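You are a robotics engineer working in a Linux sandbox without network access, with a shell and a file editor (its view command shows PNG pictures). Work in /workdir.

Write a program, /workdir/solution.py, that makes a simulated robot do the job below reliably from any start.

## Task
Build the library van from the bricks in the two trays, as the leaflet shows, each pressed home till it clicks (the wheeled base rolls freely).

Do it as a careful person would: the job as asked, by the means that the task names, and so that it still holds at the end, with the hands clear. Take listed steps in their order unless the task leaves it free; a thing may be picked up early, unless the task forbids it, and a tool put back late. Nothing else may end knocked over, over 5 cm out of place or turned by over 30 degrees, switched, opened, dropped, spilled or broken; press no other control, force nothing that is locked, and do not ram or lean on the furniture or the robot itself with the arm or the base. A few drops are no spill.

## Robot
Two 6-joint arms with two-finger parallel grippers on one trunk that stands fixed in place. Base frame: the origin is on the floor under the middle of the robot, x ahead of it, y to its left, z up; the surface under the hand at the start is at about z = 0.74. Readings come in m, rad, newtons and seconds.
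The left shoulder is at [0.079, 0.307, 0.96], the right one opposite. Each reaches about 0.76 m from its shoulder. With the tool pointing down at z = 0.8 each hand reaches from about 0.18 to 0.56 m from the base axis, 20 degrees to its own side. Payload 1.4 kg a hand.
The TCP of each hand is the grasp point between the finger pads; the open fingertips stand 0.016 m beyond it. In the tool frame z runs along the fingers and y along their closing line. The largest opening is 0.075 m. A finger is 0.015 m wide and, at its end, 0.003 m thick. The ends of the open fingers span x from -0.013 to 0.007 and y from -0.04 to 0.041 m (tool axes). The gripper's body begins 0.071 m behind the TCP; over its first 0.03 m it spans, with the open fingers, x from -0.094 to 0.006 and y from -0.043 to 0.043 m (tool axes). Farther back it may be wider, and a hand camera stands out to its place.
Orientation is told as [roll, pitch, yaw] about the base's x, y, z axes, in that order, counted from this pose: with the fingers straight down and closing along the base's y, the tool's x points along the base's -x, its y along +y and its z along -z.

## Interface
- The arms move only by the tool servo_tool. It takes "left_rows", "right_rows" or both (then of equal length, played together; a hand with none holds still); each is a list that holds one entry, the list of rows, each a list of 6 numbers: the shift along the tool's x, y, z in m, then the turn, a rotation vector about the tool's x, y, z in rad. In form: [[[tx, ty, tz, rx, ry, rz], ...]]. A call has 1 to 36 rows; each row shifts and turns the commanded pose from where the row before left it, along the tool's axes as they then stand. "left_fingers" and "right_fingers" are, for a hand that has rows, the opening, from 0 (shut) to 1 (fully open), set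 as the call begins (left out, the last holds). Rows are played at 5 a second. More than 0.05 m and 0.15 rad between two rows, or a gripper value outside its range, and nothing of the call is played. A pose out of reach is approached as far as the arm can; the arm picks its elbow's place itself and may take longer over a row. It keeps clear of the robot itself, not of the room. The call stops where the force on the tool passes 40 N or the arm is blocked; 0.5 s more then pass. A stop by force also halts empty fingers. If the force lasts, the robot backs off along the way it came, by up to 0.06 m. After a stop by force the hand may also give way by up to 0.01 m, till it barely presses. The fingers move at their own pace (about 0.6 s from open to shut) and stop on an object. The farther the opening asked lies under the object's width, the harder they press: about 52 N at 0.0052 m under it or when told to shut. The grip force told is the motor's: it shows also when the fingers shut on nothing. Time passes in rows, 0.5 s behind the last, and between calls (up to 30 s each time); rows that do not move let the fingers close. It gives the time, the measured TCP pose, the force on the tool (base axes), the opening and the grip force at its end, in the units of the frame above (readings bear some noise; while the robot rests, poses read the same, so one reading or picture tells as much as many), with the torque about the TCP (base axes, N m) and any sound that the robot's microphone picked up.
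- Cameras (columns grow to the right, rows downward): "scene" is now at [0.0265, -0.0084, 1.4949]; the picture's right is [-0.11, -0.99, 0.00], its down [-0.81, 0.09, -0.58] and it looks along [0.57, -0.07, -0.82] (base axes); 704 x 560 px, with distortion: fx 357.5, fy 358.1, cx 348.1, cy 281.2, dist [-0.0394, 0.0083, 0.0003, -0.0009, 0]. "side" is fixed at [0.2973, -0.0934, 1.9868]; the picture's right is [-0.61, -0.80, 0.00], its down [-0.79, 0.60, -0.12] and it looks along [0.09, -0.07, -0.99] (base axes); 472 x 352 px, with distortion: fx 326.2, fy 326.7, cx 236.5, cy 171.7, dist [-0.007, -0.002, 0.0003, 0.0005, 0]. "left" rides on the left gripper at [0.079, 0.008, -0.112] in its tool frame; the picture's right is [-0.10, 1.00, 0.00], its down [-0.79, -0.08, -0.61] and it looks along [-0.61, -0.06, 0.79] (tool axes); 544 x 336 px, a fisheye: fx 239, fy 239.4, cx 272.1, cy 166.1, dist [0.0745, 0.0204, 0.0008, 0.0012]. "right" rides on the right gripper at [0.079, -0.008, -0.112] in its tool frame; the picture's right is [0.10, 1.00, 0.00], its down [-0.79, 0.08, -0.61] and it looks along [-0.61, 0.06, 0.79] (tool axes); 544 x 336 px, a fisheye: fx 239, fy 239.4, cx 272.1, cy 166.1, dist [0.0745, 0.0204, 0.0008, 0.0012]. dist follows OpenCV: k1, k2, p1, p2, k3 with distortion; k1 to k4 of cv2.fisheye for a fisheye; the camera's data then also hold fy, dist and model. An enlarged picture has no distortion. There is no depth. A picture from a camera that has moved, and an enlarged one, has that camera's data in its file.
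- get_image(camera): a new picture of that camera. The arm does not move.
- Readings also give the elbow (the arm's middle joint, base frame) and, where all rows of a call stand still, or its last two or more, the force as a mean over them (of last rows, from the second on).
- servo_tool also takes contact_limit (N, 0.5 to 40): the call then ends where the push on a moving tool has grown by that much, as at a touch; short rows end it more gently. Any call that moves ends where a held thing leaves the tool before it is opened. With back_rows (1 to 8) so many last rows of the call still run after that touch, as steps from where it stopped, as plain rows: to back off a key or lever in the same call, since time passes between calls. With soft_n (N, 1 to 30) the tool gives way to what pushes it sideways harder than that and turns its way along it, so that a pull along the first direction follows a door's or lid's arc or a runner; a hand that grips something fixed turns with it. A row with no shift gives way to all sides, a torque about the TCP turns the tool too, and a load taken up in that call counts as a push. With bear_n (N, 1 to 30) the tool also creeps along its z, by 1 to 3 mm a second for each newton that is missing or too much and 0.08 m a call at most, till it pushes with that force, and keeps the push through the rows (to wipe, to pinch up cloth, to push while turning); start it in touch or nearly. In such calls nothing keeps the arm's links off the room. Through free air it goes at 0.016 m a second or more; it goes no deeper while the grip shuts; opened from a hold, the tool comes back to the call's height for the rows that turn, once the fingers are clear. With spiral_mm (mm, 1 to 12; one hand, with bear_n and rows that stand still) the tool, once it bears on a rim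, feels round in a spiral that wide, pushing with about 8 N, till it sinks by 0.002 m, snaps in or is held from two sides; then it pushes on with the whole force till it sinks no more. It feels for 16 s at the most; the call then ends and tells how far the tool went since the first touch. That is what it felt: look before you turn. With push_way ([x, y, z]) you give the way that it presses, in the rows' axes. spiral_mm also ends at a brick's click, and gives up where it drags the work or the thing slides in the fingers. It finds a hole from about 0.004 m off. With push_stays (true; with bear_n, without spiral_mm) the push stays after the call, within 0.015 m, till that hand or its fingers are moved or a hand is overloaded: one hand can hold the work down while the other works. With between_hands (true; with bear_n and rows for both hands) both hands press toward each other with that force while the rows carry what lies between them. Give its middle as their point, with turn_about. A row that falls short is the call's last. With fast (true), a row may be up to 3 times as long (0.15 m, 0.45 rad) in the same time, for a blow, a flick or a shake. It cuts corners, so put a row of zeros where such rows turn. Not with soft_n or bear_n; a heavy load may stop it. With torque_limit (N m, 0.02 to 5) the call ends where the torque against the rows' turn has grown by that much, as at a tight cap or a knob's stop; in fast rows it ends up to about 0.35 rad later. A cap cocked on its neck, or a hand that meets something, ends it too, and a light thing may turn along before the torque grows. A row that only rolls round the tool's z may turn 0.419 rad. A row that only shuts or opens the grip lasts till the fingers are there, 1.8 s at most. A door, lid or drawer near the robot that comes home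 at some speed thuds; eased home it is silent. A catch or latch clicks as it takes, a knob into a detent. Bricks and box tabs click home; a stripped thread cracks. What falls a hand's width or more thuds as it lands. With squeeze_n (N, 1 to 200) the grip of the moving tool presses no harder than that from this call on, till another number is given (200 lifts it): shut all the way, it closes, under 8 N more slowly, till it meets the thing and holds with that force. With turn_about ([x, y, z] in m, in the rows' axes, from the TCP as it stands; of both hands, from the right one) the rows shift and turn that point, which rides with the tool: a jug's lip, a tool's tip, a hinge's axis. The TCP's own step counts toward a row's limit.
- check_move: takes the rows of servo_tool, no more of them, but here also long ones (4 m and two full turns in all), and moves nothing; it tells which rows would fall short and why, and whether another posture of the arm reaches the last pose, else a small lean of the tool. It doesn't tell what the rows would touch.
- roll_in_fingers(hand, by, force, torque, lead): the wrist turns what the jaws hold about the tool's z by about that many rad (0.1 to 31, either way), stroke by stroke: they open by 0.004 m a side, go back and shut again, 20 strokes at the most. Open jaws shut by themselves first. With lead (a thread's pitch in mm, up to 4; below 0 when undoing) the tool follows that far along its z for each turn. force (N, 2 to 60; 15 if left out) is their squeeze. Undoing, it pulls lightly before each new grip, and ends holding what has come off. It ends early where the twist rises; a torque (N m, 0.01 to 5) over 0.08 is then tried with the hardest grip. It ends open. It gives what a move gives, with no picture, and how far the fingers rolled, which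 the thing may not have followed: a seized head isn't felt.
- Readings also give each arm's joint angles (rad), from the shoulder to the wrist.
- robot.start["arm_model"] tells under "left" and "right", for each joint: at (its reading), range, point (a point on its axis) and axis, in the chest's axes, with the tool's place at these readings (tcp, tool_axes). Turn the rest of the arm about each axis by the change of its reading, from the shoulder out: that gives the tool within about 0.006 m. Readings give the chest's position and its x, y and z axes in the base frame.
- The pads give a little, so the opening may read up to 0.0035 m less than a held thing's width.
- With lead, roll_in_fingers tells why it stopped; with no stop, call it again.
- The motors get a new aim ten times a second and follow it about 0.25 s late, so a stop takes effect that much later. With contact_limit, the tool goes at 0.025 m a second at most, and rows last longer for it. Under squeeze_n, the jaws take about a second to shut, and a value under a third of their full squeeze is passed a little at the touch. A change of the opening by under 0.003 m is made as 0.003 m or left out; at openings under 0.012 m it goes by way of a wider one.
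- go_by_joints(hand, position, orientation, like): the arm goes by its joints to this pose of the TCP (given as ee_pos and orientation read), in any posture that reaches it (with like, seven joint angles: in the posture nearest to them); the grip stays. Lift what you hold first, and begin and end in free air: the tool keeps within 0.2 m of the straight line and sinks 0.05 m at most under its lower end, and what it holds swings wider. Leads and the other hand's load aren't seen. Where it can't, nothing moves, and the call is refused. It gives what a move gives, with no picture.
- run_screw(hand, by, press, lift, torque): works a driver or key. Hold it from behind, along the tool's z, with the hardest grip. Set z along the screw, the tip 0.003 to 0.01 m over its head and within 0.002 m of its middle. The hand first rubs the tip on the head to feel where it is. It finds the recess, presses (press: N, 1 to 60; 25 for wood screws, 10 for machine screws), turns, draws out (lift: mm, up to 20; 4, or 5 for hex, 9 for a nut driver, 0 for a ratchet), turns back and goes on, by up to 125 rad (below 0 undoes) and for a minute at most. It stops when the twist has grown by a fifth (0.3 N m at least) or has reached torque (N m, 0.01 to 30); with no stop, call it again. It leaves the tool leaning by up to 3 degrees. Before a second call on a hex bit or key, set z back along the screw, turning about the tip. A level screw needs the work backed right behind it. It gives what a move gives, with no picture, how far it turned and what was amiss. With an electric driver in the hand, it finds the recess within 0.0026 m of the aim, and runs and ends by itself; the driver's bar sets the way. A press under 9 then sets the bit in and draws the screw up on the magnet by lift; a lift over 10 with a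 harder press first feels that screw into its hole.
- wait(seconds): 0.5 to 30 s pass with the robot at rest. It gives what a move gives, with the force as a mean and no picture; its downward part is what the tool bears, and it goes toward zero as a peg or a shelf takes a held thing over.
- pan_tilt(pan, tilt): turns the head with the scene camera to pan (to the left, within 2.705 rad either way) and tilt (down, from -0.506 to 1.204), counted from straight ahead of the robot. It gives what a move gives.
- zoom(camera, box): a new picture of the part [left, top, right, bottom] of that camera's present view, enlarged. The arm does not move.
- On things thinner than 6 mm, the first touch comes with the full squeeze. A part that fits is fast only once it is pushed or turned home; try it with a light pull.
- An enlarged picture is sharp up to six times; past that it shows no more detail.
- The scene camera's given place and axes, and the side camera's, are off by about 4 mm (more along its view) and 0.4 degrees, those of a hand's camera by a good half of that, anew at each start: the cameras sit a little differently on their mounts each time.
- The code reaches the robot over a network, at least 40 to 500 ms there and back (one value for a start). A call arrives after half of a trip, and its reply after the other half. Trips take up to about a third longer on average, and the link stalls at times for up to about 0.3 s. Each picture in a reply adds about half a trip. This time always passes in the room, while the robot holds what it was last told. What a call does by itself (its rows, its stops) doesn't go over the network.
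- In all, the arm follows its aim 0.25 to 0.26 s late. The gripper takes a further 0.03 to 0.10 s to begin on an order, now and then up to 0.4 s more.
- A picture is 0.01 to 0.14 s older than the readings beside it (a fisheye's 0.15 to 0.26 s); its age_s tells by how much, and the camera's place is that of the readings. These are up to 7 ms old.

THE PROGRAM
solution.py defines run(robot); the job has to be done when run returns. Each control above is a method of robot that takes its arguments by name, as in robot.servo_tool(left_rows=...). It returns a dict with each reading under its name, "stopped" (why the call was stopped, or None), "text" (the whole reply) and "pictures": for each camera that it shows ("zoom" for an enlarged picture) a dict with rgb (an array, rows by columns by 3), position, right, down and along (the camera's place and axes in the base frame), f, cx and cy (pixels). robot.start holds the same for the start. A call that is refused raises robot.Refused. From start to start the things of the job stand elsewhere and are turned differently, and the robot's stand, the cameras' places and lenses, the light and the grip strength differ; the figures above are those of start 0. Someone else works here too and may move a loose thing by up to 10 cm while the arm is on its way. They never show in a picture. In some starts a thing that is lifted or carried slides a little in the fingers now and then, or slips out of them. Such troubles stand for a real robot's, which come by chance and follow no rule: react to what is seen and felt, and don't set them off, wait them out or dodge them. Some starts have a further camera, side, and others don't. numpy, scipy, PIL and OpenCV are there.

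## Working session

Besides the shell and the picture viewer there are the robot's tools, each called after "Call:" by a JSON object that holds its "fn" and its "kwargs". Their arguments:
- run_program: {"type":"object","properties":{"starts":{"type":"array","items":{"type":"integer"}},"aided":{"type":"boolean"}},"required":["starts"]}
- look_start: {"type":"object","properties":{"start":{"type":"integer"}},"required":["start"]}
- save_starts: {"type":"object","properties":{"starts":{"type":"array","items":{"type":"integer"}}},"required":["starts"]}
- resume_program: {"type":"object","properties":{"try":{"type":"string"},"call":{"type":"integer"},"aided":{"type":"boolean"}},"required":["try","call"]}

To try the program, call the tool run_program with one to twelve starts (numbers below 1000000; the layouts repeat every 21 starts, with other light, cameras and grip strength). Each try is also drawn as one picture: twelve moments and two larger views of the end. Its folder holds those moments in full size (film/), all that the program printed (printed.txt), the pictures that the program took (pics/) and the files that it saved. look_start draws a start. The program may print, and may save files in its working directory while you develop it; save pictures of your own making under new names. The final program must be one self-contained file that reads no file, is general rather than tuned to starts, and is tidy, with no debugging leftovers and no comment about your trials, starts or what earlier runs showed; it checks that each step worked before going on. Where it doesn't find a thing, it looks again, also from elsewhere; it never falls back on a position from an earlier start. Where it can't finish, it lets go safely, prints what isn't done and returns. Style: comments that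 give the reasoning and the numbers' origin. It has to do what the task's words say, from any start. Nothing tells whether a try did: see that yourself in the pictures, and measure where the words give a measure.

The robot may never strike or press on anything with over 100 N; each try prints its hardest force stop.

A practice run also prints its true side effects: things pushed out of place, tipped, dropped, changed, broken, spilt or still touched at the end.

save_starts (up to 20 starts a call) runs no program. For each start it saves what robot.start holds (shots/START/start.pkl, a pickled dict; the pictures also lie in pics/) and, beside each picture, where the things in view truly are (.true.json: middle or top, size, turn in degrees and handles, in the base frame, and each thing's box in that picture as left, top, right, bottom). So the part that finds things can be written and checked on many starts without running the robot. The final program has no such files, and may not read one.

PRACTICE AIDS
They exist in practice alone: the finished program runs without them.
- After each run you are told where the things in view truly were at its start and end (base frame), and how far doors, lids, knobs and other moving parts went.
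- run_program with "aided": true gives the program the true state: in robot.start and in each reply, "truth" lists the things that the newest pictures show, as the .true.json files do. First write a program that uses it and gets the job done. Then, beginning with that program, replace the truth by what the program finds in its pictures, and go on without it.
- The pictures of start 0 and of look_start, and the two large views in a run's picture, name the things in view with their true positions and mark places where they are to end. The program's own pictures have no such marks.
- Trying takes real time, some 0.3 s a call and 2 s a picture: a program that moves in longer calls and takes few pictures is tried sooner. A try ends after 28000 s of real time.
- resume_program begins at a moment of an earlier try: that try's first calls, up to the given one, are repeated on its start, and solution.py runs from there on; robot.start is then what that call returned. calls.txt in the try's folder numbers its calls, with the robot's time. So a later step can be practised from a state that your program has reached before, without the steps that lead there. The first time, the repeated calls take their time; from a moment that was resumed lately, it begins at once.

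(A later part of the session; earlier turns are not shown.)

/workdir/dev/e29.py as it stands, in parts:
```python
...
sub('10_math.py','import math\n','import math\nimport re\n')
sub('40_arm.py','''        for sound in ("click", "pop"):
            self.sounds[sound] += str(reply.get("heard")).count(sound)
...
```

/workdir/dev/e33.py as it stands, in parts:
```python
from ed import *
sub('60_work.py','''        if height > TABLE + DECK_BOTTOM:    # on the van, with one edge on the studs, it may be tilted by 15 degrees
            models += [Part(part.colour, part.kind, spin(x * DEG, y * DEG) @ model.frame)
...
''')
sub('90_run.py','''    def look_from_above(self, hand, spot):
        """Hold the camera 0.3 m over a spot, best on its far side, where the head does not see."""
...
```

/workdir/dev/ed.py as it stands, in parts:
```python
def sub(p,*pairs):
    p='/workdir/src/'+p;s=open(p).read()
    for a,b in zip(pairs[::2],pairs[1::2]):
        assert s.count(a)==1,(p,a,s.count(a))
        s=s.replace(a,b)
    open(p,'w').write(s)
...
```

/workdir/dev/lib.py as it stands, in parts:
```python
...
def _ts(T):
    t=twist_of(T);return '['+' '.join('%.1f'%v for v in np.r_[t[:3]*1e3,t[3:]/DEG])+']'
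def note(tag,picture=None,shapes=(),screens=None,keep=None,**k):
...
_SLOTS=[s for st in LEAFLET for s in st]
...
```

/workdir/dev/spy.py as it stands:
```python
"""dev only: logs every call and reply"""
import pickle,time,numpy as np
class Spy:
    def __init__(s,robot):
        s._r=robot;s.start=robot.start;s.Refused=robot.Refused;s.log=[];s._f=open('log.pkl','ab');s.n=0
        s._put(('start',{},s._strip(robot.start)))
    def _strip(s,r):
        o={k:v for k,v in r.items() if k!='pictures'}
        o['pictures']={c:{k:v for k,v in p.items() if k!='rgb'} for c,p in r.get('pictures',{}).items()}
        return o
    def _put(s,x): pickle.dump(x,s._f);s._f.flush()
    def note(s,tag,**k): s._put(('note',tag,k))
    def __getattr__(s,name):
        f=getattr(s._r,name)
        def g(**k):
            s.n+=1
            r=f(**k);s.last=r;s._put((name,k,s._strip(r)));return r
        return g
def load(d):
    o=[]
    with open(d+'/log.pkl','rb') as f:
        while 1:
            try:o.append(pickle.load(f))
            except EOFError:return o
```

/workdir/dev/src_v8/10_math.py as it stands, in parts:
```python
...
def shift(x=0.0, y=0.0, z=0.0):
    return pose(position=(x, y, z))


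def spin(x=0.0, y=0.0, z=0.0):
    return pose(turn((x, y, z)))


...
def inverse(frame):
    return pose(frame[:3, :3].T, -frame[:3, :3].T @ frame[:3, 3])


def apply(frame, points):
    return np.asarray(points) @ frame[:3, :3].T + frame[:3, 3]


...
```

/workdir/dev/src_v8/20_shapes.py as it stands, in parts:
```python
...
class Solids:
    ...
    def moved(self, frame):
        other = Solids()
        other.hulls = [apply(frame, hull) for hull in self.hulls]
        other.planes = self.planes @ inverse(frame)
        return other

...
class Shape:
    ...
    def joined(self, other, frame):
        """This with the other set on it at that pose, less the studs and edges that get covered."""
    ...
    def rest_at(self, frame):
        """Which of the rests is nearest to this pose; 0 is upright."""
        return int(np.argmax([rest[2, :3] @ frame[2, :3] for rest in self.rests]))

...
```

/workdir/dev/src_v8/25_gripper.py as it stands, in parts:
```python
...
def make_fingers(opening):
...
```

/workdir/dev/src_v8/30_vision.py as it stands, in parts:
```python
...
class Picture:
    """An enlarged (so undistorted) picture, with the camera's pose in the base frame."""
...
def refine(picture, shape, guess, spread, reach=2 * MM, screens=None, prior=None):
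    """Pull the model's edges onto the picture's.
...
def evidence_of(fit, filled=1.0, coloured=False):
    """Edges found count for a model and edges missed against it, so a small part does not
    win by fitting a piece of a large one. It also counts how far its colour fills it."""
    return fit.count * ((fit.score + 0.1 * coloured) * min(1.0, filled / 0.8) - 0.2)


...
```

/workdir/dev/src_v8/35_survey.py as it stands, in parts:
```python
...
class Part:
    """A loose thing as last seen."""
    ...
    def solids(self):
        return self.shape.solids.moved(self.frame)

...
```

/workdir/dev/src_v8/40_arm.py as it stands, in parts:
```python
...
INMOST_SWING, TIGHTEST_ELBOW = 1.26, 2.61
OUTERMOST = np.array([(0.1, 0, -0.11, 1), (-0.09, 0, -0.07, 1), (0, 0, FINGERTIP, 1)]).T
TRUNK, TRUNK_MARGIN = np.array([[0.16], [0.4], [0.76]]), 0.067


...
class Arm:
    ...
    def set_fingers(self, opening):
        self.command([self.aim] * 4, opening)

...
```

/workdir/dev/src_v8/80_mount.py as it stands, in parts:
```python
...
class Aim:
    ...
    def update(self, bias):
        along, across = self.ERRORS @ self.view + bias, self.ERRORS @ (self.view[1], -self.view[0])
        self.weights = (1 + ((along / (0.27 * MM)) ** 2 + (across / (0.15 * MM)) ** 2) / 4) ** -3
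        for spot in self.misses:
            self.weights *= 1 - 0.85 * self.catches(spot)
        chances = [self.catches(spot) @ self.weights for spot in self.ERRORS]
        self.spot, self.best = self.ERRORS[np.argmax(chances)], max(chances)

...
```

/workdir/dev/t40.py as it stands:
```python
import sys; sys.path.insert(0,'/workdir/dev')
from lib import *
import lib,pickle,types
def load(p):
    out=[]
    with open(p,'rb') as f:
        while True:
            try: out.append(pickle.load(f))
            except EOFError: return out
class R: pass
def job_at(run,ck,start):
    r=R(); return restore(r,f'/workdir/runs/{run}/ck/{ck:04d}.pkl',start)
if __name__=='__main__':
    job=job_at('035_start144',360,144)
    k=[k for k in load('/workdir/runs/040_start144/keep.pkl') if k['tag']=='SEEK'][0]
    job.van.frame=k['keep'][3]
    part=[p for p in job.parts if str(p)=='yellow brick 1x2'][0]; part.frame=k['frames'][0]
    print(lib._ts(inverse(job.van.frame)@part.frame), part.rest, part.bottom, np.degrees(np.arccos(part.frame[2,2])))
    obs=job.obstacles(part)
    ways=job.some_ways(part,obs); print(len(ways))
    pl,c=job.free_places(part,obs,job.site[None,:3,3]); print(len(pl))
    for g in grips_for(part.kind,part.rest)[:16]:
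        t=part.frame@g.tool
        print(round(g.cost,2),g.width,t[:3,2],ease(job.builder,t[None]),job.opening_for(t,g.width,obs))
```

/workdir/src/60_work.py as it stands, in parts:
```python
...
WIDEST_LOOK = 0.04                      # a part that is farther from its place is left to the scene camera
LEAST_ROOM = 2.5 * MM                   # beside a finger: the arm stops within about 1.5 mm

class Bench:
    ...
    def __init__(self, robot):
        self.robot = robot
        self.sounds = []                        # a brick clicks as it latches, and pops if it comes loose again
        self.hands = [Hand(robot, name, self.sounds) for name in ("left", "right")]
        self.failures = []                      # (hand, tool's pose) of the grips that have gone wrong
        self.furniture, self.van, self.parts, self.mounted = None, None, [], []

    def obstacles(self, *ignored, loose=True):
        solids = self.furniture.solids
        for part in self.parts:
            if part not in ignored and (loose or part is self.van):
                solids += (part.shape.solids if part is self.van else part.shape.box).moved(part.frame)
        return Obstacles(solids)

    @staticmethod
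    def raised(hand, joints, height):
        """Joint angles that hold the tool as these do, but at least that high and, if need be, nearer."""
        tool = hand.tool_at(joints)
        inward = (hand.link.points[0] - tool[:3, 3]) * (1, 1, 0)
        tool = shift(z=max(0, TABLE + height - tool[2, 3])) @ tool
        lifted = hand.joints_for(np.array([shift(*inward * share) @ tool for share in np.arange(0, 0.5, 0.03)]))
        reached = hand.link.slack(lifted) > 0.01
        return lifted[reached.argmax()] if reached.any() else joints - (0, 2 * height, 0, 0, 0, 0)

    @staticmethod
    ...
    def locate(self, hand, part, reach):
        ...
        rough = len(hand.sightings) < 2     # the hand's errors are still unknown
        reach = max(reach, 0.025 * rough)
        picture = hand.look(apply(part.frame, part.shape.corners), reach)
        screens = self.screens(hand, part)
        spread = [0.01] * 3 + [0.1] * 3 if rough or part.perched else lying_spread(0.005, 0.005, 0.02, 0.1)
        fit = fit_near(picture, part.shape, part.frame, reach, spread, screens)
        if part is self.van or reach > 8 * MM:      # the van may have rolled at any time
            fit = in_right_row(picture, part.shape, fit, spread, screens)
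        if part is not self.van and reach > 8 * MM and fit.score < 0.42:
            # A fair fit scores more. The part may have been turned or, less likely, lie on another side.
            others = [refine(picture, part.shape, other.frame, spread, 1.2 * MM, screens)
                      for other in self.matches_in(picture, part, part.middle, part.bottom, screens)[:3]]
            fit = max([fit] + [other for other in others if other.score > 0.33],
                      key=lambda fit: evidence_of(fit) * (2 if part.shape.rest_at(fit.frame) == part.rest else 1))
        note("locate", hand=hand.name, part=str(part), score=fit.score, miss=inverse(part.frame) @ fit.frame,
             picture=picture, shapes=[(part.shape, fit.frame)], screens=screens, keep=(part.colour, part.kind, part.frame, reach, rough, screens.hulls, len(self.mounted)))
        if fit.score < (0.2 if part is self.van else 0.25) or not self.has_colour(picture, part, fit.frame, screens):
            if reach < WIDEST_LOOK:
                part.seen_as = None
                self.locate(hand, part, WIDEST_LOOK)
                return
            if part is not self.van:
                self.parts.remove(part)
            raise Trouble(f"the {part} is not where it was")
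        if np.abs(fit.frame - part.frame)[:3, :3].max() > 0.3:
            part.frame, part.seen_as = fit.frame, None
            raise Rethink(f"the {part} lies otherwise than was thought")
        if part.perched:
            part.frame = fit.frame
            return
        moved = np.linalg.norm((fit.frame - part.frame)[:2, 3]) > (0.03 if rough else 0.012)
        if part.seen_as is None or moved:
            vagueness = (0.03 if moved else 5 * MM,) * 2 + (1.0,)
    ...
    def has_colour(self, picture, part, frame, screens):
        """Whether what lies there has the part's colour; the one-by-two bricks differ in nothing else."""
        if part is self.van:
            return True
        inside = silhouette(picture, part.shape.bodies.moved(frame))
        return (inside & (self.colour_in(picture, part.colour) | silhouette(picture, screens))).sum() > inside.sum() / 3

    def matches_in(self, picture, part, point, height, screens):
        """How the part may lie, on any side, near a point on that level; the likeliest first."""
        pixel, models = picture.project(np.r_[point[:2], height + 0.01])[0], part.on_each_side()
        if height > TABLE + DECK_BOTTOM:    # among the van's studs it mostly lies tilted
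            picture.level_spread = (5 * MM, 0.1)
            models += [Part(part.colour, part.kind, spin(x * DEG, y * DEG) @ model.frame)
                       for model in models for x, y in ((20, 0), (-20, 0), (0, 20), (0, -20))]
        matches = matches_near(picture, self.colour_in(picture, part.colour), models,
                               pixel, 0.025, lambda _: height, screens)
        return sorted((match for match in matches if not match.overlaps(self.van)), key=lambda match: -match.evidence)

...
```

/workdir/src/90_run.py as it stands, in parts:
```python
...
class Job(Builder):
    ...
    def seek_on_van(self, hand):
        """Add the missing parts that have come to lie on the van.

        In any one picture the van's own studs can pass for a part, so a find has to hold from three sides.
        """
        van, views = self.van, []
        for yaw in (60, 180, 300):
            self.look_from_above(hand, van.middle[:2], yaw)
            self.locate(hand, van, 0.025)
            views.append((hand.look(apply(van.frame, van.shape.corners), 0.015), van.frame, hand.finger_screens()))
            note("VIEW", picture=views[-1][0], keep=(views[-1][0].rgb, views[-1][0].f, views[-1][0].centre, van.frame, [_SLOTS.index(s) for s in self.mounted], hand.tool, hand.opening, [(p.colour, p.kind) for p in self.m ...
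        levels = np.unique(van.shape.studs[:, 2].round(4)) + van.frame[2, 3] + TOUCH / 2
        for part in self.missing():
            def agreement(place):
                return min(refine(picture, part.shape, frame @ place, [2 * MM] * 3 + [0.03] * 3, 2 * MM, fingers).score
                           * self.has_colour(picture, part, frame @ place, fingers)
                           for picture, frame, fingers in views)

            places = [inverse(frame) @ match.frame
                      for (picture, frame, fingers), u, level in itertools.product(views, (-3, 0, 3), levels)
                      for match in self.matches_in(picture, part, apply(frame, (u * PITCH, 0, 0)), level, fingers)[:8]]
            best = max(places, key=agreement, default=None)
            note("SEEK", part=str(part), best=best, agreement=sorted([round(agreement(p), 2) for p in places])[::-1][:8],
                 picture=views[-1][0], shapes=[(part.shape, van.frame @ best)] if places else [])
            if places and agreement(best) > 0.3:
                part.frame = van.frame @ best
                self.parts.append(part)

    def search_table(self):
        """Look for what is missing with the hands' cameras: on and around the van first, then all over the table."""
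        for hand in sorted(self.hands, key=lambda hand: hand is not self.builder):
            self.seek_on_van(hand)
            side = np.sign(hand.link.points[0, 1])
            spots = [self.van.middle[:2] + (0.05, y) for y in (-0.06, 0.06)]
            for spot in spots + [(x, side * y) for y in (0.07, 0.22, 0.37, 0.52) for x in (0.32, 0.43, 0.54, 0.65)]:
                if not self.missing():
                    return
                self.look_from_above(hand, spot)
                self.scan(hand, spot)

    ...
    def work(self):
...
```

```bash
cd /workdir/dev && cat > e34.py <<'E'
from ed import *
sub('40_arm.py','''OUTERMOST = np.array([(0.1, 0, -0.11, 1), (-0.09, 0, -0.07, 1), (0, 0, FINGERTIP, 1)]).T
TRUNK, TRUNK_MARGIN = np.array([[0.16], [0.4], [0.76]]), 0.067
''','''OUTERMOST = np.array([(0.09, 0, -0.11, 1), (-0.06, 0.06, -0.04, 1), (-0.06, -0.06, -0.04, 1), (0, 0, FINGERTIP, 1)]).T
TRUNK, TRUNK_MARGIN = np.array([[0.14], [0.5], [0.84]]), 0.03
''')
sub('60_work.py','''        self.furniture, self.van, self.parts, self.mounted = None, None, [], []
''','''        self.dropped = set()                    # names of the parts that have slipped out of a hand
        self.furniture, self.van, self.parts, self.mounted = None, None, [], []
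''','''        if part is not self.van and reach > 8 * MM and fit.score < 0.42:
            # A fair fit scores more. The part may have been turned or, less likely, lie on another side.
            others = [refine(picture, part.shape, other.frame, spread, 1.2 * MM, screens)
                      for other in self.matches_in(picture, part, part.middle, part.bottom, screens)[:3]]
            fit = max([fit] + [other for other in others if other.score > 0.33],
                      key=lambda fit: evidence_of(fit) * (2 if part.shape.rest_at(fit.frame) == part.rest else 1))
''','''        if part is not self.van and reach > 8 * MM and (fit.score < FAIR_FIT or str(part) in self.dropped):
            fit = self.second_thoughts(picture, part, fit, spread, screens)
''','''    @staticmethod
    def colour_in(picture, colour):
''','''    def second_thoughts(self, picture, part, fit, spread, screens):
        """This fit, or a clearly better one with the part turned or on another side.

        Another side is unlikely unless the part has fallen. Upside down, a brick has the same outline.
        """
        frames = [other.frame for other in self.matches_in(picture, part, part.middle, part.bottom, screens)[:3]]
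        frames.append(fit.frame @ shift(z=part.shape.high[2] - STUD_HEIGHT) @ spin(x=math.pi))
        others = [refine(picture, part.shape, frame, spread, 1.2 * MM, screens) for frame in frames]

        def credit(other):
            likely = part.shape.rest_at(other.frame) == part.rest or str(part) in self.dropped
            return evidence_of(other) * (1 if other is fit else 0.9 if likely else 0.5)

        return max([fit] + [other for other in others if other.score > 0.33], key=credit)

    @staticmethod
    def colour_in(picture, colour):
''','''LEAST_ROOM = 2.5 * MM ''','''FAIR_FIT = 0.42                         # a right model finds about 0.55 of its edges, a mere outline 0.35
LEAST_ROOM = 2.5 * MM ''')
sub('90_run.py','''                    self.parts.remove(part)
''','''                    self.parts.remove(part)
                    self.dropped.add(str(part))
''')
E
python e34.py; cat > t43.py <<'E'
import sys; sys.path.insert(0,'/workdir/dev')
from t40 import *
import time
def sets(run):
    K=[k for k in load(f'/workdir/runs/{run}/keep.pkl') if k['tag']=='VIEW']
    for i in range(0,len(K)-2,3):
        views=[]
        for k in K[i:i+3]:
            rgb,f,c,vf,mounted,tool,opening,missing=k['keep']
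            views.append((Picture(dict(rgb=rgb,f=f,cx=c[0],cy=c[1]),k['camera']),vf,make_fingers(opening).solids.moved(tool)))
        yield k['n'],views,mounted,missing
def seek(job,views,part):
    van=job.van
    levels = np.unique(van.shape.studs[:, 2].round(4)) + van.frame[2, 3] + TOUCH / 2
    def scores(place):
        return [refine(picture, part.shape, frame @ place, [2 * MM] * 3 + [0.03] * 3, 2 * MM, fingers).score
                   * job.has_colour(picture, part, frame @ place, fingers) for picture, frame, fingers in views]
    places = [(inverse(frame) @ match.frame,i,round(match.evidence))
              for (picture, frame, fingers), u, level in itertools.product(views, (-3, 0, 3), levels)
              for i,match in enumerate(job.matches_in(picture, part, apply(frame, (u * PITCH, 0, 0)), level, fingers)[:8])]
    R=sorted([(scores(p[0]),p) for p in places],key=lambda r:-min(r[0]))
    for s,p in R[:4]: print('    ',np.array(s),lib._ts(p[0]),p[1:])
if __name__=='__main__':
    job=job_at('035_start144',360,144)
    for j,(n,views,mounted,missing) in enumerate(sets(sys.argv[1])):
        job.van.shape=SHAPES['base']
        for i in mounted: s=lib._SLOTS[i]; job.van.shape=job.van.shape.joined(SHAPES[s.kind],s.frame)
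        job.van.frame=views[-1][1]
        for name in missing+[tuple(a.split(',')) for a in sys.argv[2:]]*(j<2):
            t=time.time();print(n,name);seek(job,views,Part(*name));print('  time',round(time.time()-t))
E
python t43.py 041_start144 "teal,plate 2x4" "teal,brick 2x4"
```

```text
387 ('yellow', 'brick 1x2')
     [0.367 0.38  0.403] [-4.8 1.4 73.9 109.3 109.6 29.8] (0, 39)
     [0.324 0.304 0.313] [1.1 0.8 55.3 -21.7 -20.0 88.4] (1, 31)
     [0.322 0.302 0.312] [1.1 0.8 55.4 -21.6 -20.0 88.5] (2, 31)
     [0.342 0.312 0.296] [0.9 1.2 54.6 -19.9 -21.5 87.6] (0, 30)
  time 35
387 ('teal', 'plate 2x4')
     [0.189 0.195 0.148] [-15.7 -1.1 62.0 126.6 125.7 3.4] (5, 15)
     [0.147 0.225 0.25 ] [48.2 0.6 62.3 126.7 126.7 -1.9] (2, 36)
     [0.146 0.221 0.304] [48.2 0.6 64.3 -122.6 -122.7 8.7] (0, 56)
     [0.152 0.142 0.194] [30.2 0.8 88.6 -126.0 -126.1 -3.3] (1, 23)
  time 56
387 ('teal', 'brick 2x4')
     [0.241 0.215 0.252] [13.1 -2.2 70.6 72.0 66.7 74.4] (4, 21)
     [0.298 0.191 0.237] [7.6 0.2 105.6 2.4 87.5 4.6] (2, 21)
     [0.19  0.188 0.208] [39.3 1.0 92.0 -89.1 -88.9 54.1] (0, 34)
     [0.217 0.184 0.209] [33.8 0.2 85.5 -0.9 -93.4 0.5] (2, 19)
  time 67
483 ('yellow', 'brick 1x2')
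     [0. 0. 0.] [-40.6 23.6 66.8 7.5 69.4 -3.1] (0, -16)
     [0. 0. 0.] [-42.0 -15.6 63.5 93.1 5.4 36.4] (1, -17)
     [0. 0. 0.] [-39.5 -16.8 65.6 86.8 29.0 -0.6] (2, -17)
     [0. 0. 0.] [-32.4 21.0 80.2 -171.9 -0.9 29.3] (3, -19)
  time 27
483 ('teal', 'plate 2x4')
     [0.337 0.37  0.538] [16.5 2.6 54.7 3.1 -4.7 89.8] (0, 90)
     [0.289 0.266 0.288] [16.8 -0.0 61.6 -126.0 -125.9 1.5] (0, 41)
     [0.263 0.259 0.295] [16.4 0.1 61.0 127.1 127.1 -1.8] (1, 48)
     [0.23  0.229 0.228] [-15.9 -1.5 63.6 -125.1 -124.8 -7.7] (3, 34)
  time 72
483 ('teal', 'brick 2x4')
     [0.191 0.21  0.175] [-19.9 -0.3 79.1 116.9 116.7 21.3] (1, 26)
     [0.246 0.166 0.165] [-19.1 0.5 72.7 122.4 122.3 9.8] (0, 37)
     [0.168 0.16  0.167] [6.5 12.2 89.0 5.9 105.7 2.4] (7, 19)
     [0.154 0.166 0.203] [37.4 0.9 76.1 84.9 85.9 55.8] (2, 28)
  time 79
541 ('yellow', 'brick 1x2')
     [0.703 0.639 0.695] [-1.4 10.0 55.4 0.0 0.4 56.9] (1, 73)
     [0.703 0.639 0.696] [-1.6 10.2 54.9 -0.4 0.4 57.2] (0, 72)
     [0.703 0.639 0.696] [-1.4 10.0 55.3 0.0 0.4 56.9] (0, 73)
     [0.705 0.639 0.696] [-1.3 10.2 55.5 -0.3 -0.1 57.1] (0, 84)
  time 34
615 ('yellow', 'brick 1x2')
     [0. 0. 0.] [-40.7 -22.2 76.1 174.4 17.7 28.8] (0, -21)
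     [0. 0. 0.] [-36.6 9.7 86.7 61.7 -75.9 60.5] (0, -9)
     [0. 0. 0.] [-40.3 -5.5 88.5 -69.6 69.3 68.6] (1, -9)
     [0. 0. 0.] [-40.3 9.1 88.7 66.2 -66.8 71.3] (2, -9)
  time 34
```

```bash
cd /workdir/dev && cat > e35.py <<'E'
from ed import *
sub('60_work.py','''            models += [Part(part.colour, part.kind, spin(x * DEG, y * DEG) @ model.frame)
                       for model in models for x, y in ((20, 0), (-20, 0), (0, 20), (0, -20))]
''','''            tilts = [spin(*axis * angle * DEG) for axis in np.eye(2) for angle in (-38, -19, 19, 38)]
            models += [Part(part.colour, part.kind, tilt @ model.frame) for model in models for tilt in tilts]
''')
sub('90_run.py','''        """Add the missing parts that have come to lie on the van.
''','''        """Add the dropped parts that have come to lie on the van.
''','''        van, views = self.van, []
        for yaw in (60, 180, 300):
''','''        van, views = self.van, []
        for yaw in (60, 300, 180):
''','''        for part in self.missing():
            def agreement(place):
                return min(refine(picture, part.shape, frame @ place, [2 * MM] * 3 + [0.03] * 3, 2 * MM, fingers).score
                           * self.has_colour(picture, part, frame @ place, fingers)
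                           for picture, frame, fingers in views)

''','''
        def agreement(part, place):
            return min(refine(picture, part.shape, frame @ place, [2 * MM] * 3 + [0.03] * 3, 2 * MM, fingers).score
                       * self.has_colour(picture, part, frame @ place, fingers) for picture, frame, fingers in views)

        for part in (part for part in self.missing() if str(part) in self.dropped):
''','''            best = max(places, key=agreement, default=None)
''','''            best = max(places, key=functools.partial(agreement, part), default=None)
''','round(agreement(p), 2)','round(float(agreement(part, p)), 2)','agreement(best) > 0.3:','agreement(part, best) > 0.38:',
'''            self.seek_on_van(hand)
            side =''','''            self.seek_on_van(hand)      # which also shows the hand where it is
            side =''')
E
python e35.py; python t43.py 041_start144 | head -6; sed -n '/def seek_on_van/,/def recover/p' ../src/90_run.py
```

```text
387 ('yellow', 'brick 1x2')
     [0.686 0.666 0.701] [5.9 1.1 55.8 -31.4 -31.7 85.8] (0, 79)
     [0.686 0.666 0.701] [5.9 1.1 55.8 -31.4 -31.7 85.8] (2, 79)
     [0.686 0.666 0.701] [5.9 1.1 55.8 -31.3 -31.7 85.8] (1, 79)
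     [0.687 0.665 0.702] [6.0 1.1 55.8 -31.8 -32.1 85.7] (3, 79)
  time 62
    def seek_on_van(self, hand):
        """Add the dropped parts that have come to lie on the van.

        In any one picture the van's own studs can pass for a part, so a find has to hold from three sides.
        """
        van, views = self.van, []
        for yaw in (60, 300, 180):
            self.look_from_above(hand, van.middle[:2], yaw)
            self.locate(hand, van, 0.025)
            views.append((hand.look(apply(van.frame, van.shape.corners), 0.015), van.frame, hand.finger_screens()))
            note("VIEW", picture=views[-1][0], keep=(views[-1][0].rgb, views[-1][0].f, views[-1][0].centre, van.frame, [_SLOTS.index(s) for s in self.mounted], hand.tool, hand.opening, [(p.colour, p.kind) for p in self.missing()]))
        levels = np.unique(van.shape.studs[:, 2].round(4)) + van.frame[2, 3] + TOUCH / 2

        def agreement(part, place):
            return min(refine(picture, part.shape, frame @ place, [2 * MM] * 3 + [0.03] * 3, 2 * MM, fingers).score
                       * self.has_colour(picture, part, frame @ place, fingers) for picture, frame, fingers in views)

        for part in (part for part in self.missing() if str(part) in self.dropped):
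            places = [inverse(frame) @ match.frame
                      for (picture, frame, fingers), u, level in itertools.product(views, (-3, 0, 3), levels)
                      for match in self.matches_in(picture, part, apply(frame, (u * PITCH, 0, 0)), level, fingers)[:8]]
            best = max(places, key=functools.partial(agreement, part), default=None)
            note("SEEK", part=str(part), best=best, agreement=sorted([round(float(agreement(part, p)), 2) for p in places])[::-1][:8],
                 picture=views[-1][0], shapes=[(part.shape, van.frame @ best)] if places else [])
            if places and agreement(part, best) > 0.38:
                part.frame = van.frame @ best
                self.parts.append(part)

    def search_table(self):
        """Look for what is missing with the hands' cameras: on and around the van first, then all over the table."""
        for hand in sorted(self.hands, key=lambda hand: hand is not self.builder):
            self.seek_on_van(hand)      # which also shows the hand where it is
            side = np.sign(hand.link.points[0, 1])
            spots = [self.van.middle[:2] + (0.05, y) for y in (-0.06, 0.06)]
            for spot in spots + [(x, side * y) for y in (0.07, 0.22, 0.37, 0.52) for x in (0.32, 0.43, 0.54, 0.65)]:
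                if not self.missing():
                    return
                self.look_from_above(hand, spot)
                self.scan(hand, spot)

    def recover(self):
```

```bash
cd /workdir && cat dev/go.py; cat > dev/x5.py <<'E'
# dev only: lets parts fall at random moments of lifting and carrying, to test the recovery
from lib import *
import lib
def go(robot,chance):
    rng=np.random.default_rng(int(abs(sum(robot.start['left_joint angles'])+robot.start['pictures']['scene']['f'])*1e4))
    follow=Arm.follow; state=dict(part=None,count=-1)
    def unlucky(self,path,fingers=None,free=True):
        if self.held is None: state['part']=None
        elif state['part'] is not self.held:
            state.update(part=self.held,count=rng.choice([1,2,2,2]) if rng.random()<chance else -1)
        state['count']-=1
        if self.held is None or state['count']!=0: return follow(self,path,fingers,free)
        k=len(path) if len(path)<8 else int(rng.choice([6,rng.integers(4,len(path)+1)]))
        follow(self,path[:k],fingers,free)
        note('INJECT',part=str(self.held),at=self.tool[:3,3])
        self.set_fingers(self.opening+0.012); self.set_fingers(0)
        follow(self,path[k-1:],fingers,free)
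    Arm.follow=unlucky
    Job(robot).work()
E
cat > solution.py <<'E'
import os;os.environ["OMP_NUM_THREADS"]=os.environ["OPENBLAS_NUM_THREADS"]="1"
import sys; sys.path.insert(0,'/workdir/dev')
from lib import *
from spy import Spy
import x5
def run(robot):
    cv2.setNumThreads(1)
    robot=Spy(robot);SPY[0]=robot
    x5.go(robot,0.12)
E
python -c "
import sys; sys.path.insert(0,'dev')
import x5; print('ok')"; df -h /workdir | tail -1; du -sh runs
```

```text
import sys
# usage: go.py stop_after [try call start]
stop=sys.argv[1]
body="Job(robot)" if len(sys.argv)<3 else f"restore(robot,'/workdir/runs/{sys.argv[2]}/ck/{int(sys.argv[3]):04d}.pkl',{sys.argv[2].split('start')[1]})"
open('/workdir/solution.py','w').write(f'''import os;os.environ["OMP_NUM_THREADS"]=os.environ["OPENBLAS_NUM_THREADS"]="1"
import sys; sys.path.insert(0,'/workdir/dev')
from lib import *
from spy import Spy
def run(robot):
    cv2.setNumThreads(1)
    robot=Spy(robot);SPY[0]=robot;STOP_AFTER[0]={stop}
    try: {body}.work()
    except Enough: pass
''')
ok
/dev/vda        252G   14G   68G  17% /
12G	runs
```

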